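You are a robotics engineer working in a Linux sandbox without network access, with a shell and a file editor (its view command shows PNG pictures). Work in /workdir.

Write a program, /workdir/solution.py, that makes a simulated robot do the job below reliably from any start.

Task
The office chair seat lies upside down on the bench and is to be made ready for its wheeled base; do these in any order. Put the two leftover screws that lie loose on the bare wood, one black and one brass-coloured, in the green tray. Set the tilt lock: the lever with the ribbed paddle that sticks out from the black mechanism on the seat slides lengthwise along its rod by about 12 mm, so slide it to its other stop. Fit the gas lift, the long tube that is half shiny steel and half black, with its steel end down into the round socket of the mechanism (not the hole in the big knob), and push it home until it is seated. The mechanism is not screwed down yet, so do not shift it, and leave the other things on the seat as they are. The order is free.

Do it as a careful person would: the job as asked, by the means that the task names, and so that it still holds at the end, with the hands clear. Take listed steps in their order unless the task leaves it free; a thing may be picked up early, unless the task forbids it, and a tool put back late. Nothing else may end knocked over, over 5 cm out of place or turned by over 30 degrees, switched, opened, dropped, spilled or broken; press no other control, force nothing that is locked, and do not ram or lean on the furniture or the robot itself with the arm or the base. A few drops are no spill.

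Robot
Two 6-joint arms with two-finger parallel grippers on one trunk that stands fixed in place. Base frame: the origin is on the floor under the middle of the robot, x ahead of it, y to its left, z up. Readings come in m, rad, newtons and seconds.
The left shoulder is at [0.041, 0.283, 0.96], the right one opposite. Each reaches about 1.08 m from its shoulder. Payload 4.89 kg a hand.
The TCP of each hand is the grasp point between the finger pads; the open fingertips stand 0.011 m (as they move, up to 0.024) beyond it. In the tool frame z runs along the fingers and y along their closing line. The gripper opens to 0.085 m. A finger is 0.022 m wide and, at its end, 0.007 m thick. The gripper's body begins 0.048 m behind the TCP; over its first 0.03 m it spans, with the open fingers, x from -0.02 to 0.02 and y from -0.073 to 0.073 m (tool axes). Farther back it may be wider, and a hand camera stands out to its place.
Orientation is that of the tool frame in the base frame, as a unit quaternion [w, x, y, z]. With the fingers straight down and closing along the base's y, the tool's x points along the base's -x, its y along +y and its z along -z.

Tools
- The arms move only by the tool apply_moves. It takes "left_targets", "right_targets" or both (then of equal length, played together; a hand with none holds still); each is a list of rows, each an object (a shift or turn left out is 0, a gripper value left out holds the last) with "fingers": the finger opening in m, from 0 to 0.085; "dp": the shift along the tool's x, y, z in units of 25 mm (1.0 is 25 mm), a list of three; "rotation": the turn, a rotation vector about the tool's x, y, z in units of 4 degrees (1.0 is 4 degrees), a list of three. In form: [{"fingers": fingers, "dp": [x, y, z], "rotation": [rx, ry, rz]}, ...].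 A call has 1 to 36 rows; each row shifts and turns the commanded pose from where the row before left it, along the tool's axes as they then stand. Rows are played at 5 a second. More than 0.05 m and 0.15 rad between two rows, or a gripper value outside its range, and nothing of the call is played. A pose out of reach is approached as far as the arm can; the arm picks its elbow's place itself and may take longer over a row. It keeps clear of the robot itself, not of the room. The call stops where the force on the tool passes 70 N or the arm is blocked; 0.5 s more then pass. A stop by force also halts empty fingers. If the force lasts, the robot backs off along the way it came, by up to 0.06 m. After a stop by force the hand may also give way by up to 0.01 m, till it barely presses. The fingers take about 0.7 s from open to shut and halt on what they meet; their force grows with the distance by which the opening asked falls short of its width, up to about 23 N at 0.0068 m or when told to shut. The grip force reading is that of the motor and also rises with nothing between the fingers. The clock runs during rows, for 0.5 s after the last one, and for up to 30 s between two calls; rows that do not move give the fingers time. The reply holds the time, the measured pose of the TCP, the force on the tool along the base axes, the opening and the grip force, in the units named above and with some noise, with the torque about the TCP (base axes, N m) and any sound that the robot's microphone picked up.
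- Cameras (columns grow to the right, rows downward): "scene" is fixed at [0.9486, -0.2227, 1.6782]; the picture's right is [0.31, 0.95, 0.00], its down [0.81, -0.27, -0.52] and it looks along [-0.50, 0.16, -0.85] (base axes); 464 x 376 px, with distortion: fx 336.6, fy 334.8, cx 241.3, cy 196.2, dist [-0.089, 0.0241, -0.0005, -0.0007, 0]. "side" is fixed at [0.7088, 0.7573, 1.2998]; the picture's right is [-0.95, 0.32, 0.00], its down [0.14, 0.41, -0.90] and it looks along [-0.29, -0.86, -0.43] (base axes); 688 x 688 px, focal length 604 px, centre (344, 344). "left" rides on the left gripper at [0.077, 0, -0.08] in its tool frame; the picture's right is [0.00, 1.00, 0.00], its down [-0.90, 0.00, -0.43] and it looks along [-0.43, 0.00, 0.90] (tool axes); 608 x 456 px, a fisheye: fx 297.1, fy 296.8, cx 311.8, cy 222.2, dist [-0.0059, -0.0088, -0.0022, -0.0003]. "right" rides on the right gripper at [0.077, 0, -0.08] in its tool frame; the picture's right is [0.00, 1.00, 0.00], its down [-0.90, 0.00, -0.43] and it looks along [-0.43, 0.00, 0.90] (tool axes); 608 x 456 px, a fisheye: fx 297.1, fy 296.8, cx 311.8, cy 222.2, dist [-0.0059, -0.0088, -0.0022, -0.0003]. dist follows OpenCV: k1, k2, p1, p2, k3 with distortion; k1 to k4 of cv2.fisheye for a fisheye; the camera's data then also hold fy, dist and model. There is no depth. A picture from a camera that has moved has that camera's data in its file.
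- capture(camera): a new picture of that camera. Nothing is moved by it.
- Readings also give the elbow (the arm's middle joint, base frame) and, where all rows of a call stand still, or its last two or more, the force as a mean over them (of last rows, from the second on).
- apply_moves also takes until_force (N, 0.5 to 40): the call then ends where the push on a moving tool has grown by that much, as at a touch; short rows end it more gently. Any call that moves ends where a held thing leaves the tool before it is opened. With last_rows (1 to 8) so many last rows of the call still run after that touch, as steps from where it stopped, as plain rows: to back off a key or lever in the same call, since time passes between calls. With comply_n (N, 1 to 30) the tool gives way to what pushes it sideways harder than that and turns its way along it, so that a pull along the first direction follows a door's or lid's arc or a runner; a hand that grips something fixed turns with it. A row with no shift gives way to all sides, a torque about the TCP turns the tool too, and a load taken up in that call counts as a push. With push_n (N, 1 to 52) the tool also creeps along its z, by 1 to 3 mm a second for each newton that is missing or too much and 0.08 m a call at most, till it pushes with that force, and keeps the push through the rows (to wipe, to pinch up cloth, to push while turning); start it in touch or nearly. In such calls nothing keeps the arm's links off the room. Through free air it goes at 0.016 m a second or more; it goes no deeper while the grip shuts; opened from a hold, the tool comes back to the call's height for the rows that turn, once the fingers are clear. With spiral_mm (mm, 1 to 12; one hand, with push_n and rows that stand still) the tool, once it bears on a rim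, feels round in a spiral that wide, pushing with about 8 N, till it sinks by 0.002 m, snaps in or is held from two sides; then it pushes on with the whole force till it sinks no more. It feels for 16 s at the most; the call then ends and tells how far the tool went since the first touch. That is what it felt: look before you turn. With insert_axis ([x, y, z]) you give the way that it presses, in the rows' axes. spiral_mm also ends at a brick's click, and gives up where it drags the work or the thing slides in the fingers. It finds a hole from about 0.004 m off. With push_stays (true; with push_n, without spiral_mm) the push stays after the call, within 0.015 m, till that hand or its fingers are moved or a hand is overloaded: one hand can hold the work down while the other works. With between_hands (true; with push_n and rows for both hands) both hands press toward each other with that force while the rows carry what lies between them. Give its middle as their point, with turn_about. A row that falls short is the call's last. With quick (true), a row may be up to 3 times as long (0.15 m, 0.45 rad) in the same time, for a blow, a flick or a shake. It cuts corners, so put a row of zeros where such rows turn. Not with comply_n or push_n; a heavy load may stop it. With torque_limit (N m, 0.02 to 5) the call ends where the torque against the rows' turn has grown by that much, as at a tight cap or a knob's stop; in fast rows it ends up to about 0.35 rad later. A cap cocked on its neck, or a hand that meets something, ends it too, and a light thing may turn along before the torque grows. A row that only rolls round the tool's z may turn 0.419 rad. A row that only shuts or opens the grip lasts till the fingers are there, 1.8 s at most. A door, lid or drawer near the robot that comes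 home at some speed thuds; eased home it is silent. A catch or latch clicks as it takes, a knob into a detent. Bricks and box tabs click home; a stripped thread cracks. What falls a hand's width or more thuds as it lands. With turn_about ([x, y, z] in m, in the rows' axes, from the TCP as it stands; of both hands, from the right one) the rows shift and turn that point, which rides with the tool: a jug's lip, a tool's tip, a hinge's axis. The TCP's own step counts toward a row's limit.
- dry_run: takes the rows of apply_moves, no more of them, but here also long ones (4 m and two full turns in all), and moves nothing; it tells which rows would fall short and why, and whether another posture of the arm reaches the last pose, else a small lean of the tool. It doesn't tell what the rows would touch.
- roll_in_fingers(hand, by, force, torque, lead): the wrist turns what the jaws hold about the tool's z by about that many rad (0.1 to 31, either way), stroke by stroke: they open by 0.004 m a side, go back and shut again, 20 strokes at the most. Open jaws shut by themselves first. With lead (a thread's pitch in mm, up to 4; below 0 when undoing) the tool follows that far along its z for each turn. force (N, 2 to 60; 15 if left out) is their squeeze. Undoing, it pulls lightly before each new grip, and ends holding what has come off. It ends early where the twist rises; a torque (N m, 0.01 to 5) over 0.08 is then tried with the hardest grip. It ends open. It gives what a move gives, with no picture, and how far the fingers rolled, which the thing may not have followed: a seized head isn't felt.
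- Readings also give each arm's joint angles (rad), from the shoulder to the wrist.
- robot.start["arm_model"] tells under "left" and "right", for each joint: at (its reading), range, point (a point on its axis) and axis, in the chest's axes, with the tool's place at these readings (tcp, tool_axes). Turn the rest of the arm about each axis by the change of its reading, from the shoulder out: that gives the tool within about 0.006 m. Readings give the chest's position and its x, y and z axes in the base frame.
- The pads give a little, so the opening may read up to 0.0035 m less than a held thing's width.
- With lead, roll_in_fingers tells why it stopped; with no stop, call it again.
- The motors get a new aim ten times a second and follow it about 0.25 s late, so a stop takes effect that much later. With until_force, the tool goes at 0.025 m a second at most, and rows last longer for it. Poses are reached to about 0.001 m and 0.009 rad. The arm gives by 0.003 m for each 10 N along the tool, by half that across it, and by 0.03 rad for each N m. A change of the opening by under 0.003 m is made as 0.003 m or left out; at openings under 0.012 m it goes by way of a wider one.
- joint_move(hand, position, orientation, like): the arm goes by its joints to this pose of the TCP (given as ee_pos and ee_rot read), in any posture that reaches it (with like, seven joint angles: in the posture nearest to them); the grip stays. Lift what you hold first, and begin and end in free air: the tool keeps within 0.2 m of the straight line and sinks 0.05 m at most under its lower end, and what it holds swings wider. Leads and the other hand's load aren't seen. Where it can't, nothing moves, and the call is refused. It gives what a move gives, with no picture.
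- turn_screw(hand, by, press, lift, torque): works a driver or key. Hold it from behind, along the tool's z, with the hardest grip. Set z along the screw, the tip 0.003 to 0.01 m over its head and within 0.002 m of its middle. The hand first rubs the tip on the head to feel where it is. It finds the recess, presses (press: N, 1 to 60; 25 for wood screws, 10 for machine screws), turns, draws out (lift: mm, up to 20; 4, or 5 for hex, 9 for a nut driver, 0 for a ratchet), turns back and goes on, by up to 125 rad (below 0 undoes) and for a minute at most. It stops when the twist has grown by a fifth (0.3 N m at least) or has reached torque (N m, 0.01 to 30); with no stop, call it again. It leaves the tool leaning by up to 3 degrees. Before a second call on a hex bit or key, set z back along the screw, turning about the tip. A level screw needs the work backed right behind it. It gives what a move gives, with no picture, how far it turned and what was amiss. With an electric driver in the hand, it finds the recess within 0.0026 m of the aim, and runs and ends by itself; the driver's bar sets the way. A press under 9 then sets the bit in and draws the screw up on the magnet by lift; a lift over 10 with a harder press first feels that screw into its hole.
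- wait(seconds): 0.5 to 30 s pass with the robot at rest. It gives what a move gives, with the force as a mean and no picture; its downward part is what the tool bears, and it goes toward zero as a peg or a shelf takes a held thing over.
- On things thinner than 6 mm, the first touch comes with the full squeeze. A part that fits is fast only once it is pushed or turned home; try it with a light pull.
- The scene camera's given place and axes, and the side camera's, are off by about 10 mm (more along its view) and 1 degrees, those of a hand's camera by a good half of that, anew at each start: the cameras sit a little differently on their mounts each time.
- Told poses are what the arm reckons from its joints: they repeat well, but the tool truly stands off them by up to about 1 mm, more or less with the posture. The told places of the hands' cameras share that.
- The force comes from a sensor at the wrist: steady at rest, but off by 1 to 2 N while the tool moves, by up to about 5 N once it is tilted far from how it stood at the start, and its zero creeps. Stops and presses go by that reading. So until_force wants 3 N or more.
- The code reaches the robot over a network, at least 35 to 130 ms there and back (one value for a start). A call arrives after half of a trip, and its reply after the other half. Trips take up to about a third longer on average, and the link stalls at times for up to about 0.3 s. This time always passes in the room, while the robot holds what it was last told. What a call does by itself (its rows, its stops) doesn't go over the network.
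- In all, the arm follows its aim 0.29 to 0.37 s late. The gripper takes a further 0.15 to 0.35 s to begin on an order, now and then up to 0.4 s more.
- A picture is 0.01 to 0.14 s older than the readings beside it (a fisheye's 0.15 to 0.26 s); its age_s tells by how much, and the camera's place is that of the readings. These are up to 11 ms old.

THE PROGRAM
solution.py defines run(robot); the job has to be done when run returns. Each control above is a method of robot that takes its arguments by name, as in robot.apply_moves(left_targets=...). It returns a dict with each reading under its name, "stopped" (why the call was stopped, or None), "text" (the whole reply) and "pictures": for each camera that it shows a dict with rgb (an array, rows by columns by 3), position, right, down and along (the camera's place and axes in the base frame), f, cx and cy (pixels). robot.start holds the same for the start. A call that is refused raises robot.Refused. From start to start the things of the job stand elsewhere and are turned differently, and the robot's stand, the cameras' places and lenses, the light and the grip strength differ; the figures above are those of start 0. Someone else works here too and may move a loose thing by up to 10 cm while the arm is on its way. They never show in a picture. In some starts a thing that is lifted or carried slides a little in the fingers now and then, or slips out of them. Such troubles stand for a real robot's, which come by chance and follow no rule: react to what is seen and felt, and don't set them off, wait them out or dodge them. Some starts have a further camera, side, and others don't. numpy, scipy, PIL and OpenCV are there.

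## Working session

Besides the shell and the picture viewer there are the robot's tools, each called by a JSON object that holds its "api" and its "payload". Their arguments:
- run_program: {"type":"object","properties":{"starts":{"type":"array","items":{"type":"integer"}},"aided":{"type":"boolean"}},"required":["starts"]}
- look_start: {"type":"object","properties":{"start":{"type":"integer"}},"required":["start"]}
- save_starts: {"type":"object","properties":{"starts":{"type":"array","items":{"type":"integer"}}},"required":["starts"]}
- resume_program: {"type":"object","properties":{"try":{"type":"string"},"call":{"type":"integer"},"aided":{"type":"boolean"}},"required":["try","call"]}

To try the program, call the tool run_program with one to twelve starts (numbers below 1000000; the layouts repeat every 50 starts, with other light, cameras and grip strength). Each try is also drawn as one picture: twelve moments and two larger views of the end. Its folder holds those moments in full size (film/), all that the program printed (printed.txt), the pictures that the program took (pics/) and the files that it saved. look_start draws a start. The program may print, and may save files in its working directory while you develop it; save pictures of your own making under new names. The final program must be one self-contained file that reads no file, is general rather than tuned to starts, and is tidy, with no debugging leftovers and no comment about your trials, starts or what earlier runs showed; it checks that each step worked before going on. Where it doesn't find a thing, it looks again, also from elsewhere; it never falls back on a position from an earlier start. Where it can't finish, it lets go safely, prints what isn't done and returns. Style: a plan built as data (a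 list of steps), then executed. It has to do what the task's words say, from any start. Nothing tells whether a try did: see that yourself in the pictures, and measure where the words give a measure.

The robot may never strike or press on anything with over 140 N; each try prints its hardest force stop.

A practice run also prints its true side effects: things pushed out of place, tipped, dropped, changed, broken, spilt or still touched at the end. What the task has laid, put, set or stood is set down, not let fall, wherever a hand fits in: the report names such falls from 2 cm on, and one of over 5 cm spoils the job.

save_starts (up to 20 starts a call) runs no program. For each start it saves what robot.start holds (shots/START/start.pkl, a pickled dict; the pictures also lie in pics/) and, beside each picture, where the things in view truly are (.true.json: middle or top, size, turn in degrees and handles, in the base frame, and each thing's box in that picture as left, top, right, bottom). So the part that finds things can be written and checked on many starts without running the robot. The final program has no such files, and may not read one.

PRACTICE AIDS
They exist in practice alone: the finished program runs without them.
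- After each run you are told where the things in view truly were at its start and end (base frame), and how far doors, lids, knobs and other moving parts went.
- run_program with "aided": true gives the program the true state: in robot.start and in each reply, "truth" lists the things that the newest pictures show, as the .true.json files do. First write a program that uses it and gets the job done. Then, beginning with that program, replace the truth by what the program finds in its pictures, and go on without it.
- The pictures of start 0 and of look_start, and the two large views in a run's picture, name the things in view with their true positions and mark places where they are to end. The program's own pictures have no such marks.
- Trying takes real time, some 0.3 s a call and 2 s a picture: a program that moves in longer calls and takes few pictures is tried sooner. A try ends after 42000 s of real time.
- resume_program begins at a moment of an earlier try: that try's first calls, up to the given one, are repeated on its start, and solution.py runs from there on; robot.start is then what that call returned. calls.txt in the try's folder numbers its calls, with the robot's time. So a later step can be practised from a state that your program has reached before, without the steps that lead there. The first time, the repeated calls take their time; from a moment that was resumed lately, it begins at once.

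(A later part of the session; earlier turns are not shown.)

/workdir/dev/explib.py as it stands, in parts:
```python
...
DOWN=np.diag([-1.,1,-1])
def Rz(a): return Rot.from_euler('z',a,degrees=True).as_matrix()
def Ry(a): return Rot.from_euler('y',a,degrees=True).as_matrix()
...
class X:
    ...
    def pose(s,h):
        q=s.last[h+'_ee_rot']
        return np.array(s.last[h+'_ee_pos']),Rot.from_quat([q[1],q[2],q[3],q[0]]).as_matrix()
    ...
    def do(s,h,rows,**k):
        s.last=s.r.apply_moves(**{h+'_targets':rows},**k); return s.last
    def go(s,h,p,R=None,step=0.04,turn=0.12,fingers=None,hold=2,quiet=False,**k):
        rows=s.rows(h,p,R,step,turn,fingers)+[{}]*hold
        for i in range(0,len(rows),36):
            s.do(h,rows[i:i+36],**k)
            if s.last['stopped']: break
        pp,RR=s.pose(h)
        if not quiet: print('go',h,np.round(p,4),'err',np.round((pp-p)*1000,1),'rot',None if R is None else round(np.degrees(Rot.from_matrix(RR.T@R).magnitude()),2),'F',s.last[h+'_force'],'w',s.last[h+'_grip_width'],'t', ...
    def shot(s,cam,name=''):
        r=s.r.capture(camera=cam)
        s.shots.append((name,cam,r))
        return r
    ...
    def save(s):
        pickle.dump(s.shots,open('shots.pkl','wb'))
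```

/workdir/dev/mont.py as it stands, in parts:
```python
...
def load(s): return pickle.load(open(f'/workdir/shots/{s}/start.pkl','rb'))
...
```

{"api": "resume_program", "payload": {"try": "007_start0", "call": 17, "aided": true}}

```text
start 0: the program ran to its end; ended at 103 s after 40 calls; force stops 0; side effects: gas lift is still touched; picture: runs/014_start0/film.png
truly, at the start (base frame, m): extra long blackened cross-head screw middle [0.415, -0.035, 0.754], turned -90.0 degrees; green parts tray middle [0.28, -0.208, 0.762], turned -65.0 degrees; brass-coloured cross-head screw middle [0.221, 0.031, 0.764], turned 9.0 degrees; tilt housing middle [0.782, -0.053, 0.856], turned to -0.0 degrees (shut 0.0, open 14.0); cross-head screw middle [0.615, -0.265, 0.815], turned -90.0 degrees; height lever middle [0.824, -0.265, 0.87], turned to -0.0 degrees (shut 0.0, open 25.0); scrap of clear wrapping film middle [0.566, -0.225, 0.83], its own corners [[0.546, -0.188, 0.825], [0.536, -0.257, 0.825], [0.585, -0.259, 0.825], [0.594, -0.201, 0.825]], 87% lying open; cross-head screw middle [0.749, -0.274, 0.815], turned -90.0 degrees; left front armrest thread middle [0.575, 0.15, 0.79], slid to -0.0 (shut 0.0, open 0.0); cross-head screw middle [0.708, 0.14, 0.815], turned -90.0 degrees; gas lift sleeve middle [0.629, 0.266, 0.775], turned to 0.0 degrees (shut 0.0, open 360.0); gas lift middle [0.485, 0.266, 0.775], turned 90.0 degrees; sliding end of the gas lift middle [0.68, 0.266, 0.775], slid to 0.0005 (shut 0.0, open 0.085); black screwdriver middle [0.643, -0.17, 0.838], turned -147.0 degrees; long cross-head screw middle [0.656, -0.008, 0.829], turned -37.0 degrees; cross-head screw middle [0.759, 0.063, 0.829], turned 62.0 degrees
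truly, at the end (base frame, m): extra long blackened cross-head screw middle [0.415, -0.035, 0.754], turned -90.0 degrees; green parts tray middle [0.28, -0.208, 0.762], turned -65.0 degrees; brass-coloured cross-head screw middle [0.221, 0.031, 0.764], turned 9.0 degrees; tilt housing middle [0.782, -0.053, 0.856], turned to -0.0 degrees (shut 0.0, open 14.0); gas lift middle [0.82, -0.053, 1.001], turned 58.0 degrees; gas lift sleeve middle [0.821, -0.052, 1.144], turned to 0.3 degrees (shut 0.0, open 360.0); tilt tension knob middle [0.74, -0.047, 0.911], turned to 360.0 degrees (shut 0.0, open 1080.0); sliding end of the gas lift middle [0.821, -0.051, 1.195], slid to 0.001 (shut 0.0, open 0.085); tilt mechanism middle [0.811, -0.053, 0.847], turned -94.0 degrees; washer middle [0.833, -0.121, 0.826], turned -90.0 degrees; cross-head screw middle [0.807, 0.029, 0.829], turned -17.0 degrees; extra long cross-head screw middle [0.787, 0.033, 0.829], turned -18.0 degrees; washer middle [0.849, 0.033, 0.826], turned -90.0 degrees; short cross-head screw middle [0.823, 0.043, 0.83], turned 15.0 degrees; cross-head screw middle [0.773, 0.04, 0.829], turned -11.0 degrees; cross-head screw middle [0.754, 0.042, 0.829], turned 18.0 degrees
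truly, parts that move: tilt housing turns from 0 (shut) to 14 (open) degrees: -0 at the start, -0 to -0 on the way, -0 at the end; height lever turns from 0 (shut) to 25 (open) degrees: -0 at the start, -0 to -0 on the way, -0 at the end; left front armrest thread slides from 0 (shut) to 0 (open) mm: -0 at the start, -0 to -0 on the way, -0 at the end; gas lift sleeve turns from 0 (shut) to 360 (open) degrees: 0 at the start, 0 to 0.3 on the way, 0.3 at the end; sliding end of the gas lift slides from 0 (shut) to 85 (open) mm: 0.5 at the start, 0.4 to 1.1 on the way, 1 at the end; tilt tension knob turns from 0 (shut) to 1080 (open) degrees: 360 at the start, 360 to 360 on the way, 360 at the end; rear right plate thread slides from 0 (shut) to 0 (open) mm: -0 at the start, -0 to -0 on the way, -0 at the end
7.4:-9.2 | 4.4:-8.7 | 1.4:-8.8 | -0.8:-5.5 | -0.8:3.1 | -0.8:7.8 | -0.9:13.9 | -0.9:19.4 | -2.2:23.2 | -5.7:23.0 | -8.5:23.3 | -11.4:23.6 | -14.2:23.5 | -17.3:23.3 | -20.0:23.5 | 
 [('tilt hous', [0.782, -0.053, 0.856], None, -0.0), ('gas lift', [0.82, -0.054, 0.993], 0, None), ('gas lift ', [0.819, -0.055, 1.137], None, -0.0), ('tilt tens', [0.74, -0.047, 0.911], None, 360.0), ('sliding e', [0.819, -0.055, 1.188], None, 0.0005), ('tilt mech', [0.811, -0.053, 0.847], 0, None)]
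89.7:6.5 | 89.7:12.0 | 89.3:17.2 | 88.9:20.9 | 86.6:22.5 | 83.0:22.8 | 80.5:23.0 | 77.5:23.1 | 
 [('tilt hous', [0.782, -0.053, 0.856], None, -0.0), ('gas lift', [0.819, -0.053, 0.993], 1, None), ('gas lift ', [0.818, -0.052, 1.137], None, 0.2), ('tilt tens', [0.74, -0.047, 0.911], None, 360.0), ('sliding e', [0.817, -0.052, 1.187], None, 0.0011), ('tilt mech', [0.811, -0.053, 0.847], 0, None)]
-21.1:15.8 | -21.1:9.9 | -21.0:4.2 | -21.1:-1.5 | -19.3:-8.6 | -16.3:-9.3 | -13.7:-9.3 | 
 [('tilt hous', [0.782, -0.053, 0.856], None, -0.0), ('gas lift', [0.82, -0.053, 1.001], 1, None), ('gas lift ', [0.821, -0.052, 1.144], None, 0.3), ('tilt tens', [0.74, -0.047, 0.911], None, 360.0), ('sliding e', [0.821, -0.051, 1.195], None, 0.001), ('tilt mech', [0.811, -0.053, 0.847], 0, None)]
```

```bash
cd /workdir && python3 - <<'E'
import json,glob,collections
N={}
for f in glob.glob('shots/*/pics/*.true.json'):
    for t in json.load(open(f))['things']:
        N.setdefault(t['name'],t)
import pickle
for f in glob.glob('runs/*/shots.pkl'):
    for n,c,r in pickle.load(open(f,'rb')):
        for t in r.get('truth',[]) or []: N.setdefault(t['name'],t)
for n,t in N.items(): print(n,{k:v for k,v in t.items() if k not in('name','box','corners','own_corners')})
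E
for r in 008 010 011 012; do echo == $r; cat runs/${r}_start0/printed.txt | cut -c1-900; done
```

```text
extra long blackened cross-head screw {'centre': [0.515, -0.085, 0.754], 'size': [0.012, 0.012, 0.039], 'yaw': -90.0, 'tilt': 85, 'foot_top_z': [0.745, 0.763]}
green parts tray {'centre': [0.396, -0.143, 0.762], 'size': [0.13, 0.09, 0.025], 'yaw': 91.0, 'tilt': 0, 'foot_top_z': [0.75, 0.775]}
brass-coloured cross-head screw {'centre': [0.61, 0.169, 0.764], 'size': [0.012, 0.012, 0.029], 'yaw': 20.0, 'tilt': 0, 'foot_top_z': [0.75, 0.779]}
tilt housing {'centre': [0.882, -0.103, 0.856], 'moves': 'turns', 'axis': [0.06, 1.0, 0.0], 'pivot': [0.9, -0.102, 0.853], 'now': -0.0, 'shut_open': [0.0, 14.0]}
gas lift {'centre': [0.585, 0.216, 0.775], 'size': [0.028, 0.028, 0.29], 'yaw': 90.0, 'tilt': 90, 'foot_top_z': [0.759, 0.791]}
gas lift sleeve {'centre': [0.729, 0.216, 0.775], 'moves': 'turns', 'axis': [1.0, 0.0, 0.0], 'pivot': [0.761, 0.216, 0.775], 'now': 0.0, 'shut_open': [0.0, 360.0]}
scrap of clear wrapping film {'centre': [0.666, -0.275, 0.83], 'top_z': 0.841, 'lies_open': 0.87}
sliding end of the gas lift {'centre': [0.78, 0.216, 0.775], 'moves': 'slides', 'axis': [-1.0, 0.0, 0.0], 'now': 0.0005, 'shut_open': [0.0, 0.085]}
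black screwdriver {'centre': [0.743, -0.22, 0.838], 'size': [0.036, 0.032, 0.222], 'yaw': -147.0, 'tilt': 88, 'foot_top_z': [0.818, 0.858], 'handles': [[0.708, -0.167, 0.84]]}
cross-head screw {'centre': [0.808, 0.09, 0.815], 'size': [0.012, 0.012, 0.029], 'yaw': -90.0, 'tilt': 0, 'foot_top_z': [0.8, 0.829]}
tilt tension knob {'centre': [0.84, -0.097, 0.911], 'handles': [[0.84, -0.097, 0.927]], 'moves': 'turns', 'axis': [0.0, 0.0, -1.0], 'pivot': [0.84, -0.097, 0.915], 'now': 360.0, 'shut_open': [0.0, 1080.0]}
long cross-head screw {'centre': [0.756, -0.058, 0.829], 'size': [0.012, 0.012, 0.034], 'yaw': -37.0, 'tilt': 84, 'foot_top_z': [0.82, 0.838]}
washer {'centre': [0.769, -0.099, 0.826], 'size': [0.02, 0.018, 0.001], 'yaw': -90.0, 'tilt': 0, 'foot_top_z': [0.825, 0.826]}
left front armrest thread {'centre': [0.575, 0.15, 0.79], 'moves': 'slides', 'axis': [0.0, 0.0, 1.0], 'now': -0.0, 'shut_open': [0.0, 0.0]}
height lever {'centre': [0.924, -0.315, 0.87], 'handles': [[0.941, -0.349, 0.896]], 'moves': 'turns', 'axis': [0.08, 1.0, -0.03], 'pivot': [0.917, -0.309, 0.865], 'now': -0.0, 'shut_open': [0.0, 25.0]}
gas lift release pin {'centre': [0.436, 0.216, 0.775], 'moves': 'slides', 'axis': [1.0, 0.0, 0.0], 'now': -0.0, 'shut_open': [0.0, 0.007]}
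tilt mechanism {'centre': [0.811, -0.053, 0.847], 'size': [0.198, 0.254, 0.044], 'yaw': -94.0, 'tilt': 0, 'foot_top_z': [0.825, 0.868]}
chair seat {'centre': [0.77, -0.06, 0.787], 'size': [0.495, 0.518, 0.075], 'yaw': -90.0, 'tilt': 0, 'foot_top_z': [0.75, 0.825]}
rear right plate thread {'centre': [0.916, -0.147, 0.79], 'moves': 'slides', 'axis': [0.0, 0.0, 1.0], 'now': -0.0, 'shut_open': [0.0, 0.0]}
extra long cross-head screw {'centre': [0.787, 0.033, 0.829], 'size': [0.012, 0.012, 0.039], 'yaw': -18.0, 'tilt': 85, 'foot_top_z': [0.82, 0.838]}
short cross-head screw {'centre': [0.823, 0.043, 0.83], 'size': [0.012, 0.012, 0.024], 'yaw': 15.0, 'tilt': 81, 'foot_top_z': [0.82, 0.839]}
tilt lock slide of the height lever {'centre': [0.842, -0.01, 0.861], 'handles': [[0.812, -0.28, 0.865]], 'moves': 'slides', 'axis': [0.06, 1.0, 0.0], 'now': 0.0, 'shut_open': [0.0, 0.012]}
front right plate thread {'centre': [0.695, -0.131, 0.79], 'moves': 'slides', 'axis': [0.0, 0.0, 1.0], 'now': -0.0, 'shut_open': [0.0, 0.0]}
right rear armrest thread {'centre': [0.877, -0.27, 0.79], 'moves': 'slides', 'axis': [0.0, 0.0, 1.0], 'now': -0.0, 'shut_open': [0.0, 0.0]}
cotton rag {'centre': [0.8, 0.411, 0.756], 'top_z': 0.761, 'lies_open': 0.54}
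left rear armrest thread {'centre': [0.845, 0.133, 0.79], 'moves': 'slides', 'axis': [0.0, 0.0, 1.0], 'now': -0.0, 'shut_open': [0.0, 0.0]}
== 008
left [-0.5  0.2 -1.4] [ 4.2  4.  -7.4] -7.45 []
left [-0.4  0.2 -1.4] [ 4.1  4.1 -2.7] -2.7 []
left [-0.6  0.3 -1.9] [4.1 4.1 2. ] 2.0 []
left [-0.7  0.5 -2.8] [4.5 4.  4.2] 4.25 []
left [-1.1  0.4 -3.6] [4.2 4.2 6.1] 6.07 []
left [-0.9  0.4 -4.1] [4.2 4.1 6.9] 6.87 []
left [-1.2  0.6 -4.4] [3.8 4.  9. ] 9.04 []
left [-1.5  0.7 -5.1] [ 4.   3.8 10.8] 10.76 []
left [-1.7  0.7 -5.7] [ 3.6  3.8 12.4] 12.45 []
left [-1.8  0.7 -6.2] [ 3.6  3.9 13.8] 13.8 []
left [-1.8  0.8 -6.8] [ 3.7  3.9 15.1] 15.08 []
left [-2.3  1.1 -7.5] [ 3.7  4.2 16.6] 16.56 []
[('gas lift sle', [0.817, -0.052, 1.13], -0.0), ('gas lift', [0.819, -0.053, 0.985], None), ('sliding end ', [0.817, -0.051, 1.18], -0.0)]
left [-1.5  0.8 -6.9] [ 3.6  4.1 15.1] 15.1 []
left [-1.7  0.9 -6.1] [ 3.6  4.  13. ] 12.96 []
left [-1.3  0.6 -5.6] [ 3.8  3.9 10.9] 10.94 []
left [-1.2  0.7 -4.5] [3.6 3.9 9.1] 9.12 []
left [-0.9  0.5 -3.5] [3.8 3.5 6.6] 6.56 []
left [-1.4  0.7 -2.6] [4.2 3.2 4.4] 4.44 []
left [-1.2  0.6 -1.5] [4.5 3.  1.7] 1.7 []
left [-0.9  0.5 -1.3] [ 4.4  3.  -1.8] -1.85 []
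left [-0.2  0.2 -0.2] [ 4.   3.2 -8.5] -8.48 []
left [-0.6  0.6  1.9] [ 3.8  3.7 -9.2] -9.21 []
[('gas lift sle', [0.82, -0.053, 1.14], 0.0), ('gas lift', [0.82, -0.053, 0.995], None), ('sliding end ', [0.82, -0.053, 1.19], 0.0)]
left [-0.3  0.2  0.3] [ 3.8  3.9 -9.1] -9.13 []
left [-0.9  0.2 -1.1] [ 4.1  3.6 -6.7] -6.72 []
left [-1.   0.3 -1.3] [4.  3.7 0.6] 0.55 []
right [ -6.   -3.7 174.1] [-0.3 -0.9  8.5] -5.04 []
right [ -6.3  -3.5 173.3] [ 0.8 -1.2 15.2] -10.12 []
right [ -7.1  -3.7 172.3] [ 1.4 -0.8 20.9] -13.78 []
right [ -7.5  -3.6 171.4] [ 1.9 -0.8 25.8] -15.68 []
right [ -8.   -4.1 169.7] [ 1.7 -0.7 31. ] -17.79 []
right [ -8.6  -4.2 168.9] [ 2.  -0.7 35.9] -19.93 []
right [ -9.7  -4.7 167.7] [ 3.2 -0.3 41.5] -21.47 []
right [-10.1  -4.3 167.4] [ 3.3 -0.3 48.5] -21.67 []
right [-11.4  -4.7 167.2] [ 3.9 -0.4 55.8] -21.9 []
[('sliding end ', [0.815, -0.053, 1.179], 0.0), ('gas lift sle', [0.816, -0.053, 1.129], -0.0), ('gas lift', [0.818, -0.054, 0.984], None)]
go right [ 0.8141 -0.0566  1.297 ] err [  8.6   1.8 -29.4] rot 3.77 F [-0.5, -1.1, -0.6] w 0.0 t 106.8 None []
[('gas lift sle', [0.819, -0.052, 1.136], -0.0), ('gas lift', [0.82, -0.053, 0.992], None), ('sliding end ', [0.819, -0.052, 1.187], 0.0)]
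left [-0.7  0.4 -0.5] [ 4.5  4.3 -6.3] -6.27 []
left [-1.3  0.6  1.5] [ 3.9  4.3 -9.1] -9.12 []
left [-0.5  0.6  3.5] [ 3.9  4.2 -9.2] -9.16 []
left [-0.9  0.3  5.5] [ 4.   4.2 -9.3] -9.3 []
left [-1.3  0.5  7.5] [ 4.2  4.  -9. ] -8.99 []
left [-0.8  1.   9.3] [ 4.3  4.  -9.1] -9.11 []
left [-0.7  0.8 11.2] [ 4.1  4.3 -9.2] -9.25 []
left [-0.8  0.9 13.5] [ 3.9  4.1 -8.9] -8.91 []
left [-0.7  0.6 15.4] [ 4.1  4.  -8.9] -8.92 []
left [-0.9  0.7 17.2] [ 4.   3.7 -9. ] -8.95 []
[('sliding end ', [0.819, -0.052, 1.204], -0.0), ('gas lift sle', [0.819, -0.052, 1.154], -0.0), ('gas lift', [0.819, -0.053, 1.009], None)]
== 010
left [-0.5  0.2 -1.4] [ 4.1  3.9 -7.4] -7.37 []
[('gas lift sle', [0.807, -0.04, 1.135], -0.0), ('gas lift', [0.814, -0.047, 0.991], None), ('sliding end ', [0.805, -0.038, 1.186], 0.0004)] [4.21, 3.94, -0.87]
right [ -7.2  -5.2 169.4] [-0.6 -1.3  5.6] -0.49 []
right [ -6.8  -5.1 168.2] [-0.9 -1.2  8.6] -0.05 []
right [ -7.1  -5.5 166.8] [-0.9 -1.  12.4] -0.2 []
right [ -7.1  -5.3 164.5] [-0.9 -1.6 13.8] -0.74 []
right [ -7.5  -5.2 163.9] [-0.4 -1.8 16.9] -1.69 []
right [ -8.   -5.3 162.6] [ 0.5 -2.  21.1] -3.07 []
right [ -8.1  -5.8 161.7] [ 0.4 -1.5 24.3] -3.01 []
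right [ -9.   -5.8 161.7] [ 1.1 -1.4 29.7] -2.71 []
right [ -9.6  -6.1 161.6] [ 1.4 -1.3 35.8] -3.07 []
right [-10.1  -6.1 161.5] [ 1.2 -1.6 41.6] -3.4 []
right [-11.   -6.5 161.1] [ 1.8 -1.5 47.4] -3.93 []
right [-11.5  -6.9 160.9] [ 1.8 -1.  51.3] -4.39 []
right [-12.3  -6.6 160.8] [ 1.9 -1.4 56.9] -5.27 []
[('gas lift sle', [0.802, -0.04, 1.128], 0.0), ('sliding end ', [0.799, -0.038, 1.178], 0.0005), ('gas lift', [0.812, -0.047, 0.984], None)]
right [-11.1  -6.4 160.7] [ 1.4 -1.3 48.2] -4.45 []
right [-10.   -6.  160.9] [ 1.2 -1.8 38.5] -3.83 []
right [ -8.8  -6.1 161. ] [ 0.7 -2.1 28.7] -3.14 []
right [ -8.   -5.9 161.5] [-0.3 -2.8 20.4] -2.08 []
right [ -7.9  -6.  162.9] [-0.4 -2.6 14.5] 0.15 []
right [ -6.6  -5.7 164.7] [-0.4 -2.6  7.3] 2.91 []
right [ -6.2  -5.3 166.4] [-0.1 -2.7  2.4] 3.55 []
right [ -5.8  -5.1 171.4] [-0.6 -1.4 -0.4] 1.85 []
[('sliding end ', [0.803, -0.037, 1.186], 0.0), ('gas lift sle', [0.806, -0.04, 1.135], 0.0), ('gas lift', [0.813, -0.047, 0.991], None)]
go right [ 0.8136 -0.0575  1.297 ] err [-0.7  0.1 -0.6] rot 0.41 F [-0.7, -1.0, -1.0] w 0.0 t 91.0 None []
[('gas lift sle', [0.806, -0.04, 1.136], 0.0), ('gas lift', [0.813, -0.047, 0.991], None), ('sliding end ', [0.803, -0.037, 1.186], 0.0)]
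== 011
left [-0.7  0.3 -1.4] [ 4.1  3.9 -4.7] -4.67 []
[-0.00089731  0.01224488  0.0074    ] [1.1, -6.3, 0.4] ['heard: click']
left [0.  0.3 4.5] [ 3.9  4.2 -9. ] -9.05 []
left [0.2 0.1 2.9] [ 3.9  4.4 -9. ] -8.98 []
left [-0.2  0.2  0.9] [ 4.   4.  -8.7] -8.68 []
left [-0.5  0.1 -1. ] [ 4.2  4.1 -9. ] -8.98 []
left [-0.3  0.  -1.4] [ 4.4  4.3 -4.9] -4.88 []
left [-0.6  0.2 -2.1] [4.2 4.1 2.6] 2.58 []
left [-1.   0.5 -2.9] [4.4 4.  4.8] 4.83 []
left [-1.3  0.5 -3.9] [4.6 3.8 6.9] 6.93 []
left [-1.8  0.6 -4.5] [3.8 3.7 9.2] 9.2 []
left [-1.5  0.7 -5.7] [ 3.5  3.9 11.8] 11.84 []
left [-1.7  0.7 -6.4] [ 3.6  3.9 14.1] 14.09 []
left [-2.1  0.8 -7.1] [ 3.7  3.7 15.9] 15.87 []
left [-1.9  0.6 -8.1] [ 3.6  3.8 18.1] 18.11 []
[('gas lift sle', [0.818, -0.052, 1.13], -0.0), ('gas lift', [0.819, -0.053, 0.985], None), ('sliding end ', [0.817, -0.052, 1.18], -0.0)]
left [-2.   0.7 -7.1] [ 3.9  3.9 15.6] 15.61 []
left [-1.4  0.7 -5.6] [ 4.   4.1 11.8] 11.81 []
left [-1.1  0.4 -4.3] [4.5 3.8 8.6] 8.57 []
left [-0.6  0.3 -3.1] [4.4 3.6 5.8] 5.82 []
left [-0.7  0.1 -1.9] [5.  3.6 2.9] 2.86 []
left [-0.4  0.3 -1. ] [ 4.9  3.6 -2.5] -2.49 []
left [0.3 0.1 1.5] [ 4.   3.9 -9. ] -9.04 []
left [-0.3  0.1  4.4] [ 4.1  3.9 -9.4] -9.37 []
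left [ 0.4 -0.2  7.5] [ 4.   3.8 -9.4] -9.37 []
left [-0.1  0.  10.8] [ 4.2  4.  -9.6] -9.58 []
left [ 0.4 -0.3 13.4] [ 4.4  3.9 -9.6] -9.63 []
left [ 0.  -0.2 16.6] [ 3.9  3.5 -9.4] -9.36 []
left [ 0.5  0.5 19.3] [ 3.9  4.  -9.4] -9.39 []
left [ 0.   0.7 22.4] [ 3.8  3.8 -9. ] -8.96 []
left [ 0.2  0.5 25.4] [ 4.1  3.8 -9.3] -9.32 []
left [ 0.6  0.2 28.4] [ 3.8  4.2 -9.1] -9.13 []
[('gas lift sle', [0.821, -0.053, 1.166], -0.0), ('gas lift', [0.821, -0.053, 1.021], None), ('sliding end ', [0.821, -0.053, 1.216], -0.0)]
== 012
left [ 0.2  0.  -1.4] [ 4.   3.9 -4.5] -4.52 []
left [-0.4 -0.9 -2.5] [4.  4.2 3.6] 3.55 []
left [ 0.6  0.  -3.5] [3.6 4.1 6.1] 6.08 []
left [-0.1 -0.4 -4.7] [3.8 4.4 9.7] 9.68 []
left [ 0.3 -1.  -5.3] [ 3.3  5.  13. ] 13.05 []
left [ 0.  -0.9 -7. ] [ 3.7  4.5 15.2] 15.18 []
left [ 0.4 -1.2 -8.1] [ 3.2  4.2 18.6] 18.65 []
left [ 0.4 -1.2 -8.2] [ 3.3  4.2 18.6] 18.57 []
left [ 0.4 -1.2 -8.2] [ 3.4  4.1 18.5] 18.52 []
[('gas lift sle', [0.821, -0.055, 1.13], 0.0, [0.0, 0.0, 1.0]), ('gas lift', [0.821, -0.054, 0.985], None, None), ('sliding end ', [0.821, -0.055, 1.18], -0.0, [0.0, 0.0, -1.0])]
[ -1.4  -1.5 169.8] [-2.02, -1.17, 10.57] 3.34 []
[ -1.2  -1.5 168.6] [-1.73, -1.52, 15.88] 0.31 []
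[ -0.6  -1.1 167.5] [-2.41, -1.82, 21.19] -2.7 []
[ -0.9  -0.9 167.4] [-2.38, -2.01, 29.14] -3.19 []
[ -0.9  -0.3 167.3] [-2.48, -2.22, 36.57] -3.5 []
[ -0.9  -0.2 167.1] [-2.73, -2.26, 43.6] -3.84 []
[ -1.    0.  166.8] [-2.74, -2.51, 50.92] -4.66 []
[ -1.3   0.4 166.6] [-2.83, -2.63, 57.68] -5.53 []
[('sliding end ', [0.822, -0.052, 1.179], 0.0006, [-0.01, -0.01, -1.0]), ('gas lift sle', [0.821, -0.053, 1.129], 0.0, [0.01, 0.01, 1.0]), ('gas lift', [0.821, -0.054, 0.984], None, None)]
go right [ 0.8136 -0.0575  1.297 ] err [ 10.3   2.4 -30.8] rot 3.28 F [-1.0, -0.8, -0.5] w 0.0 t 83.2 None []
left [ 0.6 -0.8 -2.5] [4.1 3.8 3.4] 3.41 []
left [ 1.  -0.8 -1.5] [4.6 3.8 0.8] 0.82 []
left [ 1.3 -1.1 -0.8] [ 4.5  3.9 -7.5] -7.52 []
left [ 1.  -1.1  2.7] [ 4.4  3.9 -9.3] -9.34 []
left [ 0.5 -0.9  5.8] [ 4.2  3.8 -9.1] -9.09 []
left [ 0.2 -0.2  8.5] [ 3.9  3.7 -9.2] -9.25 []
left [ 0.8 -0.4 11.5] [ 4.2  3.9 -9.3] -9.31 []
left [ 0.2 -1.3 14.4] [ 3.9  4.5 -9. ] -9.05 []
left [ 0.4 -0.8 16.8] [  3.9   3.8 -10.9] -10.91 []
left [ 0.4 -0.8 19. ] [  3.9   3.9 -15.6] -15.61 []
[('sliding end ', [0.821, -0.055, 1.207], -0.0, [-0.01, 0.0, -1.0]), ('gas lift sle', [0.821, -0.055, 1.157], 0.0, [0.01, 0.0, 1.0]), ('gas lift', [0.82, -0.054, 1.012], None, None)]
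```

```bash
cd /workdir
cat dev/explib.py > solution.py && cat >> solution.py <<'E'
def snd(x): return [l for l in x.last['text'].split('\n') if not l.startswith(('left','right','time','chest'))]
def tr(r): return [(t['name'][:9],t['centre'],t.get('tilt'),t.get('now')) for t in r['truth'] if t['name']=='gas lift']
def run(robot):
    x=X(robot)
    x.do('left',[{}]*3)
    S=np.array([0.8205,-0.0538,0.985])
    def step(hs,dz,**kw):
        k={}
        for h in hs:
            p,R=x.pose(h)
            d=np.array([0,0,dz])
            k[h+'_targets']=[{'dp':list(R.T@d/0.025)},{},{},{}]
        x.last=robot.apply_moves(**k,**kw)
        F=[x.last.get(h+'_mean force',x.last[h+'_force'])[2] for h in hs]
        print(' '.join('%.1f:%.1f'%((x.pose(h)[0]-S)[2]*1000,f) for h,f in zip(hs,F)),*snd(x),end=' | ')
        return sum(F)
    Rr=lambda a:Rz(a)@Ry(-60)@DOWN
    x.go('right',S-Rr(85)[:,2]*0.08,Rr(85),fingers=0.05,quiet=True)
    x.go('right',S,Rr(85),step=0.02,quiet=True)
    x.do('right',[{'fingers':0}]+[{}]*4)
    x.do('left',[{'fingers':0.075}]+[{}]*4)
    for i in range(5): step(['right'],0.002)
    for i in range(5): step(['right'],0.007)
    print('\n',tr(x.shot('side','p')))
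    for i in range(30):
        if step(['right'],-0.004 if i<8 else -0.002)>18: break
    print('\n',tr(x.shot('side','p')))
    for i in range(25):
        F=step(['right'],0.0015)
        if F<-8.5: break
    step(['right'],0.003);step(['right'],0.003)
    print('\n',tr(x.shot('side','p')))
    x.save()
E
```

```text
(no output)
```

{"api": "resume_program", "payload": {"try": "007_start0", "call": 17, "aided": true}}

```text
start 0: the program ran to its end; ended at 117 s after 51 calls; force stops 0; side effects: gas lift is still touched; picture: runs/015_start0/film.png
truly, at the start (base frame, m): extra long blackened cross-head screw middle [0.415, -0.035, 0.754], turned -90.0 degrees; green parts tray middle [0.28, -0.208, 0.762], turned -65.0 degrees; brass-coloured cross-head screw middle [0.221, 0.031, 0.764], turned 9.0 degrees; tilt housing middle [0.782, -0.053, 0.856], turned to -0.0 degrees (shut 0.0, open 14.0); cross-head screw middle [0.615, -0.265, 0.815], turned -90.0 degrees; height lever middle [0.824, -0.265, 0.87], turned to -0.0 degrees (shut 0.0, open 25.0); scrap of clear wrapping film middle [0.566, -0.225, 0.83], its own corners [[0.546, -0.188, 0.825], [0.536, -0.257, 0.825], [0.585, -0.259, 0.825], [0.594, -0.201, 0.825]], 87% lying open; cross-head screw middle [0.749, -0.274, 0.815], turned -90.0 degrees; left front armrest thread middle [0.575, 0.15, 0.79], slid to -0.0 (shut 0.0, open 0.0); cross-head screw middle [0.708, 0.14, 0.815], turned -90.0 degrees; gas lift sleeve middle [0.629, 0.266, 0.775], turned to 0.0 degrees (shut 0.0, open 360.0); gas lift middle [0.485, 0.266, 0.775], turned 90.0 degrees; sliding end of the gas lift middle [0.68, 0.266, 0.775], slid to 0.0005 (shut 0.0, open 0.085); black screwdriver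 middle [0.643, -0.17, 0.838], turned -147.0 degrees; long cross-head screw middle [0.656, -0.008, 0.829], turned -37.0 degrees; cross-head screw middle [0.759, 0.063, 0.829], turned 62.0 degrees
truly, at the end (base frame, m): extra long blackened cross-head screw middle [0.415, -0.035, 0.754], turned -90.0 degrees; green parts tray middle [0.28, -0.208, 0.762], turned -65.0 degrees; brass-coloured cross-head screw middle [0.221, 0.031, 0.764], turned 9.0 degrees; tilt housing middle [0.782, -0.053, 0.856], turned to -0.0 degrees (shut 0.0, open 14.0); gas lift middle [0.821, -0.053, 1.001], turned 62.0 degrees; gas lift sleeve middle [0.821, -0.052, 1.145], turned to 0.0 degrees (shut 0.0, open 360.0); tilt tension knob middle [0.74, -0.047, 0.911], turned to 360.0 degrees (shut 0.0, open 1080.0); sliding end of the gas lift middle [0.821, -0.052, 1.195], slid to 0.0006 (shut 0.0, open 0.085); tilt mechanism middle [0.811, -0.053, 0.847], turned -94.0 degrees; washer middle [0.833, -0.121, 0.826], turned -90.0 degrees; cross-head screw middle [0.807, 0.029, 0.829], turned -17.0 degrees; extra long cross-head screw middle [0.787, 0.033, 0.829], turned -18.0 degrees; washer middle [0.849, 0.033, 0.826], turned -90.0 degrees; short cross-head screw middle [0.823, 0.043, 0.83], turned 15.0 degrees; cross-head screw middle [0.773, 0.04, 0.829], turned -11.0 degrees; cross-head screw middle [0.754, 0.042, 0.829], turned 18.0 degrees
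truly, parts that move: tilt housing turns from 0 (shut) to 14 (open) degrees: -0 at the start, -0 to -0 on the way, -0 at the end; height lever turns from 0 (shut) to 25 (open) degrees: -0 at the start, -0 to -0 on the way, -0 at the end; left front armrest thread slides from 0 (shut) to 0 (open) mm: -0 at the start, -0 to -0 on the way, -0 at the end; gas lift sleeve turns from 0 (shut) to 360 (open) degrees: 0 at the start, 0 to 0 on the way, 0 at the end; sliding end of the gas lift slides from 0 (shut) to 85 (open) mm: 0.5 at the start, 0.4 to 0.6 on the way, 0.6 at the end; tilt tension knob turns from 0 (shut) to 1080 (open) degrees: 360 at the start, 360 to 360 on the way, 360 at the end; rear right plate thread slides from 0 (shut) to 0 (open) mm: -0 at the start, -0 to -0 on the way, -0 at the end
-0.9:-4.3 | 1.5:-7.2 | 3.5:-9.5 | 5.6:-9.5 | 7.3:-9.9 | 16.2:-9.4 | 23.1:-9.3 | 29.9:-10.5 | 35.7:-16.1 | 42.2:-21.9 | 
 [('gas lift', [0.821, -0.053, 1.036], 1, None)]
38.9:-17.5 | 36.0:-13.2 | 32.7:-9.5 | 28.4:-8.8 | 24.3:-8.6 | 19.9:-8.6 | 15.8:-8.7 | 12.1:-8.8 | 10.3:-8.8 | 7.8:-8.8 | 6.9:-8.6 | 5.0:-8.6 | 2.9:-8.9 | 0.7:-8.8 | -0.7:-6.1 | -0.5:1.4 | -0.5:6.9 | -0.5:10.8 | -0.5:14.2 | -0.5:17.0 | -0.6:21.0 | 
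 [('gas lift', [0.82, -0.054, 0.993], 0, None)]
-0.6:19.2 | -0.6:17.1 | -0.6:13.2 | -0.5:11.1 | -0.5:7.0 | -0.5:4.9 | -0.5:1.1 | -0.5:-2.4 | 0.2:-8.3 | 1.3:-8.9 | 4.0:-9.2 | 6.8:-9.1 | 
 [('gas lift', [0.821, -0.053, 1.001], 0, None)]
```

```bash
cd /workdir
cat dev/explib.py > solution.py && cat >> solution.py <<'E'
def snd(x): return [l for l in x.last['text'].split('\n') if not l.startswith(('left','right','time','chest'))]
def tr(r): return [(t['name'][:12],t['centre'],t.get('tilt'),t.get('now')) for t in r['truth'] if 'gas lift' in t['name']]
def run(robot):
    x=X(robot)
    x.do('left',[{}]*3)
    S=np.array([0.8205,-0.0538,0.985])
    def step(hs,dz,**kw):
        k={}
        for h in hs:
            p,R=x.pose(h)
            d=np.array([0,0,dz])
            k[h+'_targets']=[{'dp':list(R.T@d/0.025)},{},{},{}]
        x.last=robot.apply_moves(**k,**kw)
        F=[x.last.get(h+'_mean force',x.last[h+'_force'])[2] for h in hs]
        print(' '.join('%.1f:%.1f'%((x.pose(h)[0]-S)[2]*1000,f) for h,f in zip(hs,F)),*snd(x),end=' | ')
        return sum(F)
    Rr=lambda a:Rz(a)@Ry(-60)@DOWN
    x.go('right',S-Rr(85)[:,2]*0.08,Rr(85),fingers=0.05,quiet=True)
    x.go('right',S,Rr(85),step=0.02,quiet=True)
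    x.do('right',[{'fingers':0}]+[{}]*4)
    x.do('left',[{'fingers':0.085}]+[{}]*4)
    step(['right'],0.008)
    for i in range(30):
        if step(['right'],-0.003)>18: break
    print('\n',tr(x.shot('side','p')))
    for i in range(3): step(['right'],0.003)
    x.do('right',[{'fingers':0.085}]+[{}]*12)
    print('\n let go',tr(x.shot('side','p')))
    x.do('left',[{'fingers':0.}]+[{}]*8)
    for i in range(10):
        if step(['left'],-0.003)>18: break
    print('\n',tr(x.shot('side','p')))
    for i in range(25):
        F=step(['left'],0.002)
        if F<-8.5: break
    step(['left'],0.003);step(['left'],0.003)
    print('\n',tr(x.shot('side','p')))
    x.save()
E
```

```text
(no output)
```

{"api": "resume_program", "payload": {"try": "007_start0", "call": 17, "aided": true}}

```text
start 0: the program ran to its end; ended at 107 s after 41 calls; force stops 0; side effects: lift swivel is still touched; picture: runs/016_start0/film.png
truly, at the start (base frame, m): extra long blackened cross-head screw middle [0.415, -0.035, 0.754], turned -90.0 degrees; green parts tray middle [0.28, -0.208, 0.762], turned -65.0 degrees; brass-coloured cross-head screw middle [0.221, 0.031, 0.764], turned 9.0 degrees; tilt housing middle [0.782, -0.053, 0.856], turned to -0.0 degrees (shut 0.0, open 14.0); cross-head screw middle [0.615, -0.265, 0.815], turned -90.0 degrees; height lever middle [0.824, -0.265, 0.87], turned to -0.0 degrees (shut 0.0, open 25.0); scrap of clear wrapping film middle [0.566, -0.225, 0.83], its own corners [[0.546, -0.188, 0.825], [0.536, -0.257, 0.825], [0.585, -0.259, 0.825], [0.594, -0.201, 0.825]], 87% lying open; cross-head screw middle [0.749, -0.274, 0.815], turned -90.0 degrees; left front armrest thread middle [0.575, 0.15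, 0.79], slid to -0.0 (shut 0.0, open 0.0); cross-head screw middle [0.708, 0.14, 0.815], turned -90.0 degrees; gas lift sleeve middle [0.629, 0.266, 0.775], turned to 0.0 degrees (shut 0.0, open 360.0); gas lift middle [0.485, 0.266, 0.775], turned 90.0 degrees; sliding end of the gas lift middle [0.68, 0.266, 0.775], slid to 0.0005 (shut 0.0, open 0.085); black screwdriver middle [0.643, -0.17, 0.838], turned -147.0 degrees; long cross-head screw middle [0.656, -0.008, 0.829], turned -37.0 degrees; cross-head screw middle [0.759, 0.063, 0.829], turned 62.0 degrees
truly, at the end (base frame, m): extra long blackened cross-head screw middle [0.415, -0.035, 0.754], turned -90.0 degrees; green parts tray middle [0.28, -0.208, 0.762], turned -65.0 degrees; brass-coloured cross-head screw middle [0.221, 0.031, 0.764], turned 9.0 degrees; tilt housing middle [0.782, -0.053, 0.856], turned to -0.0 degrees (shut 0.0, open 14.0); gas lift middle [0.815, -0.05, 1.001], turned 60.0 degrees; gas lift sleeve middle [0.808, -0.045, 1.145], turned to 0.0 degrees (shut 0.0, open 360.0); tilt tension knob middle [0.74, -0.047, 0.911], turned to 360.0 degrees (shut 0.0, open 1080.0); sliding end of the gas lift middle [0.806, -0.043, 1.195], slid to 0.0 (shut 0.0, open 0.085); tilt mechanism middle [0.811, -0.053, 0.847], turned -94.0 degrees; washer middle [0.833, -0.121, 0.826], turned -90.0 degrees; cross-head screw middle [0.807, 0.029, 0.829], turned -17.0 degrees; extra long cross-head screw middle [0.787, 0.033, 0.829], turned -18.0 degrees; washer middle [0.849, 0.033, 0.826], turned -90.0 degrees; short cross-head screw middle [0.823, 0.043, 0.83], turned 15.0 degrees; cross-head screw middle [0.773, 0.04, 0.829], turned -11.0 degrees; cross-head screw middle [0.754, 0.042,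 0.829], turned 18.0 degrees
truly, parts that move: tilt housing turns from 0 (shut) to 14 (open) degrees: -0 at the start, -0 to -0 on the way, -0 at the end; height lever turns from 0 (shut) to 25 (open) degrees: -0 at the start, -0 to -0 on the way, -0 at the end; left front armrest thread slides from 0 (shut) to 0 (open) mm: -0 at the start, -0 to -0 on the way, -0 at the end; gas lift sleeve turns from 0 (shut) to 360 (open) degrees: 0 at the start, 0 to 0 on the way, 0 at the end; sliding end of the gas lift slides from 0 (shut) to 85 (open) mm: 0.5 at the start, 0 to 0.5 on the way, 0 at the end; tilt tension knob turns from 0 (shut) to 1080 (open) degrees: 360 at the start, 360 to 360 on the way, 360 at the end; rear right plate thread slides from 0 (shut) to 0 (open) mm: -0 at the start, -0 to -0 on the way, -0 at the end
7.6:-10.2 | 5.3:-8.3 | 2.3:-8.6 | -0.7:-6.3 | -0.8:2.7 | -0.8:8.5 | -0.8:14.8 | -0.8:20.6 | 
 [('gas lift', [0.82, -0.054, 0.993], 0, None), ('gas lift sle', [0.819, -0.054, 1.137], None, 0.0), ('sliding end ', [0.819, -0.054, 1.188], None, 0.0004)]
-0.8:15.8 | -0.8:9.8 | -0.7:3.9 | 
 let go [('gas lift', [0.807, -0.056, 0.991], 5, None), ('gas lift sle', [0.794, -0.058, 1.135], None, 0.0), ('sliding end ', [0.789, -0.058, 1.185], None, 0.0005)]
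87.9:3.9 | 86.5:7.2 | 85.6:11.3 | 84.5:14.2 | 82.8:17.6 | 82.0:21.1 | 
 [('gas lift', [0.814, -0.049, 0.984], 4, None), ('gas lift sle', [0.806, -0.043, 1.129], None, 0.0), ('sliding end ', [0.803, -0.042, 1.179], None, -0.0)]
82.2:17.9 | 83.3:15.9 | 84.0:13.4 | 84.8:11.3 | 85.8:9.2 | 86.7:7.1 | 87.5:4.9 | 88.4:3.0 | 89.2:0.2 | 89.3:-5.2 | 91.8:-9.3 | 95.6:-8.9 | 98.5:-8.8 | 
 [('gas lift', [0.815, -0.05, 1.001], 3, None), ('gas lift sle', [0.808, -0.045, 1.145], None, 0.0), ('sliding end ', [0.806, -0.043, 1.195], None, 0.0)]
```

```bash
cd /workdir
cat dev/explib.py > solution.py && cat >> solution.py <<'E'
def snd(x): return [l for l in x.last['text'].split('\n') if not l.startswith(('left','right','time','chest'))]
def tr(r): return [(t['name'][:12],t['centre'],t.get('tilt'),t.get('now')) for t in r['truth'] if 'gas lift' in t['name']]
def run(robot):
    x=X(robot)
    x.do('left',[{}]*3)
    S=np.array([0.8205,-0.0538,0.975])
    def step(hs,dz,**kw):
        k={}
        for h in hs:
            p,R=x.pose(h)
            d=np.array([0,0,dz])
            k[h+'_targets']=[{'dp':list(R.T@d/0.025)},{},{},{}]
        x.last=robot.apply_moves(**k,**kw)
        F=[x.last.get(h+'_mean force',x.last[h+'_force'])[2] for h in ('left','right')]
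        print(' '.join('%.1f:%.1f'%((x.pose(h)[0]-S)[2]*1000,f) for h,f in zip(('left','right'),F)),*snd(x),end=' | ')
        return sum(F)
    Rr=lambda a:Rz(a)@Ry(-60)@DOWN
    x.go('right',S-Rr(85)[:,2]*0.08,Rr(85),fingers=0.05,quiet=True)
    x.go('right',S,Rr(85),step=0.02,quiet=True)
    x.do('right',[{'fingers':0}]+[{}]*4)
    x.do('left',[{'fingers':0.07}]+[{}]*4)
    p,R=x.pose('left')
    x.go('left',[S[0],S[1],1.03],R,step=0.015)
    x.do('left',[{'fingers':0}]+[{}]*6)
    print(x.last['left_grip_width'],x.last['left_force'],x.last['right_force'])
    step(['right','left'],0.006)
    for i in range(14):
        if step(['right','left'],-0.003)>45: break
    print('\n',tr(x.shot('side','p')))
    for i in range(25):
        F=step(['right','left'],0.003)
        if F<-8.5: break
    step(['right','left'],0.003);step(['right','left'],0.003)
    print('\n',tr(x.shot('side','p')))
    x.save()
E
```

```text
(no output)
```

{"api": "resume_program", "payload": {"try": "007_start0", "call": 17, "aided": true}}

```text
start 0: the program ran to its end; ended at 83 s after 26 calls; force stops 0; side effects: gas lift is still touched; picture: runs/017_start0/film.png
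truly, at the start (base frame, m): extra long blackened cross-head screw middle [0.415, -0.035, 0.754], turned -90.0 degrees; green parts tray middle [0.28, -0.208, 0.762], turned -65.0 degrees; brass-coloured cross-head screw middle [0.221, 0.031, 0.764], turned 9.0 degrees; tilt housing middle [0.782, -0.053, 0.856], turned to -0.0 degrees (shut 0.0, open 14.0); cross-head screw middle [0.615, -0.265, 0.815], turned -90.0 degrees; height lever middle [0.824, -0.265, 0.87], turned to -0.0 degrees (shut 0.0, open 25.0); scrap of clear wrapping film middle [0.566, -0.225, 0.83], its own corners [[0.546, -0.188, 0.825], [0.536, -0.257, 0.825], [0.585, -0.259, 0.825], [0.594, -0.201, 0.825]], 87% lying open; cross-head screw middle [0.749, -0.274, 0.815], turned -90.0 degrees; left front armrest thread middle [0.575, 0.15, 0.79], slid to -0.0 (shut 0.0, open 0.0); cross-head screw middle [0.708, 0.14, 0.815], turned -90.0 degrees; gas lift sleeve middle [0.629, 0.266, 0.775], turned to 0.0 degrees (shut 0.0, open 360.0); gas lift middle [0.485, 0.266, 0.775], turned 90.0 degrees; sliding end of the gas lift middle [0.68, 0.266, 0.775], slid to 0.0005 (shut 0.0, open 0.085); black screwdriver middle [0.643, -0.17, 0.838], turned -147.0 degrees; long cross-head screw middle [0.656, -0.008, 0.829], turned -37.0 degrees; cross-head screw middle [0.759, 0.063, 0.829], turned 62.0 degrees
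truly, at the end (base frame, m): extra long blackened cross-head screw middle [0.415, -0.035, 0.754], turned -90.0 degrees; green parts tray middle [0.28, -0.208, 0.762], turned -65.0 degrees; brass-coloured cross-head screw middle [0.221, 0.031, 0.764], turned 9.0 degrees; tilt housing middle [0.782, -0.053, 0.856], turned to -0.0 degrees (shut 0.0, open 14.0); gas lift middle [0.821, -0.054, 1.001], turned 63.0 degrees; tilt tension knob middle [0.74, -0.047, 0.911], turned to 360.0 degrees (shut 0.0, open 1080.0); gas lift sleeve middle [0.822, -0.055, 1.146], turned to -0.0 degrees (shut 0.0, open 360.0); tilt mechanism middle [0.811, -0.053, 0.847], turned -94.0 degrees; sliding end of the gas lift middle [0.823, -0.055, 1.196], slid to 0.0005 (shut 0.0, open 0.085); washer middle [0.833, -0.121, 0.826], turned -90.0 degrees; cross-head screw middle [0.807, 0.029, 0.829], turned -17.0 degrees; extra long cross-head screw middle [0.787, 0.033, 0.829], turned -18.0 degrees; washer middle [0.849, 0.033, 0.826], turned -90.0 degrees; short cross-head screw middle [0.823, 0.043, 0.83], turned 15.0 degrees; cross-head screw middle [0.773, 0.04, 0.829], turned -11.0 degrees; cross-head screw middle [0.754, 0.042, 0.829], turned 18.0 degrees
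truly, parts that move: tilt housing turns from 0 (shut) to 14 (open) degrees: -0 at the start, -0 to -0 on the way, -0 at the end; height lever turns from 0 (shut) to 25 (open) degrees: -0 at the start, -0 to -0 on the way, -0 at the end; left front armrest thread slides from 0 (shut) to 0 (open) mm: -0 at the start, -0 to -0 on the way, -0 at the end; gas lift sleeve turns from 0 (shut) to 360 (open) degrees: 0 at the start, 0 to 0 on the way, -0 at the end; sliding end of the gas lift slides from 0 (shut) to 85 (open) mm: 0.5 at the start, 0.4 to 0.5 on the way, 0.5 at the end; tilt tension knob turns from 0 (shut) to 1080 (open) degrees: 360 at the start, 360 to 360 on the way, 360 at the end; rear right plate thread slides from 0 (shut) to 0 (open) mm: -0 at the start, -0 to -0 on the way, -0 at the end
go left [ 0.8205 -0.0538  1.03  ] err [0.5 0.8 2.3] rot 0.3 F [4.7, 4.8, 5.0] w 0.0698 t 54.0 None []
0.0273 [-0.6, 5.4, 0.9] [5.3, -2.5, 0.7]
57.2:-5.3 4.1:-2.9 | 54.7:-5.7 1.6:-2.8 | 52.7:-4.1 -0.3:0.0 | 52.6:-0.3 -0.4:5.4 | 52.5:4.6 -0.4:9.5 | 52.5:9.7 -0.5:14.9 | 52.4:14.7 -0.6:20.4 | 52.3:20.0 -2.5:23.6 | 50.8:23.2 -5.5:23.7 | 
 [('gas lift', [0.82, -0.054, 0.993], 0, None), ('gas lift sle', [0.819, -0.055, 1.137], None, -0.0), ('sliding end ', [0.819, -0.055, 1.187], None, 0.0004)]
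50.9:19.2 -5.5:19.1 | 51.0:14.2 -5.5:12.7 | 51.0:9.1 -5.3:7.2 | 51.1:3.8 -5.2:1.8 | 50.9:-0.5 -5.1:-4.1 | 53.3:-2.6 -3.0:-6.3 | 56.4:-2.9 0.3:-6.3 | 59.3:-2.3 2.9:-6.7 | 
 [('gas lift', [0.821, -0.054, 1.001], 1, None), ('gas lift sle', [0.822, -0.055, 1.146], None, -0.0), ('sliding end ', [0.823, -0.055, 1.196], None, 0.0005)]
```

```bash
cd /workdir
python3 - <<'E'
s=open('solution.py').read()
i=s.index("    for i in range(25):\n        F=step(['right','left'],0.003)")
s=s[:i]+'''    for i in range(3): F=step(['right','left'],0.003)
    x.last=robot.apply_moves(left_targets=[{'fingers':0.085}]+[{}]*14,right_targets=[{'fingers':0.085}]+[{}]*14)
    print('\\nlet go',tr(x.shot('side','p')))
    x.save()
'''
open('solution.py','w').write(s)
E
```

```text
(no output)
```

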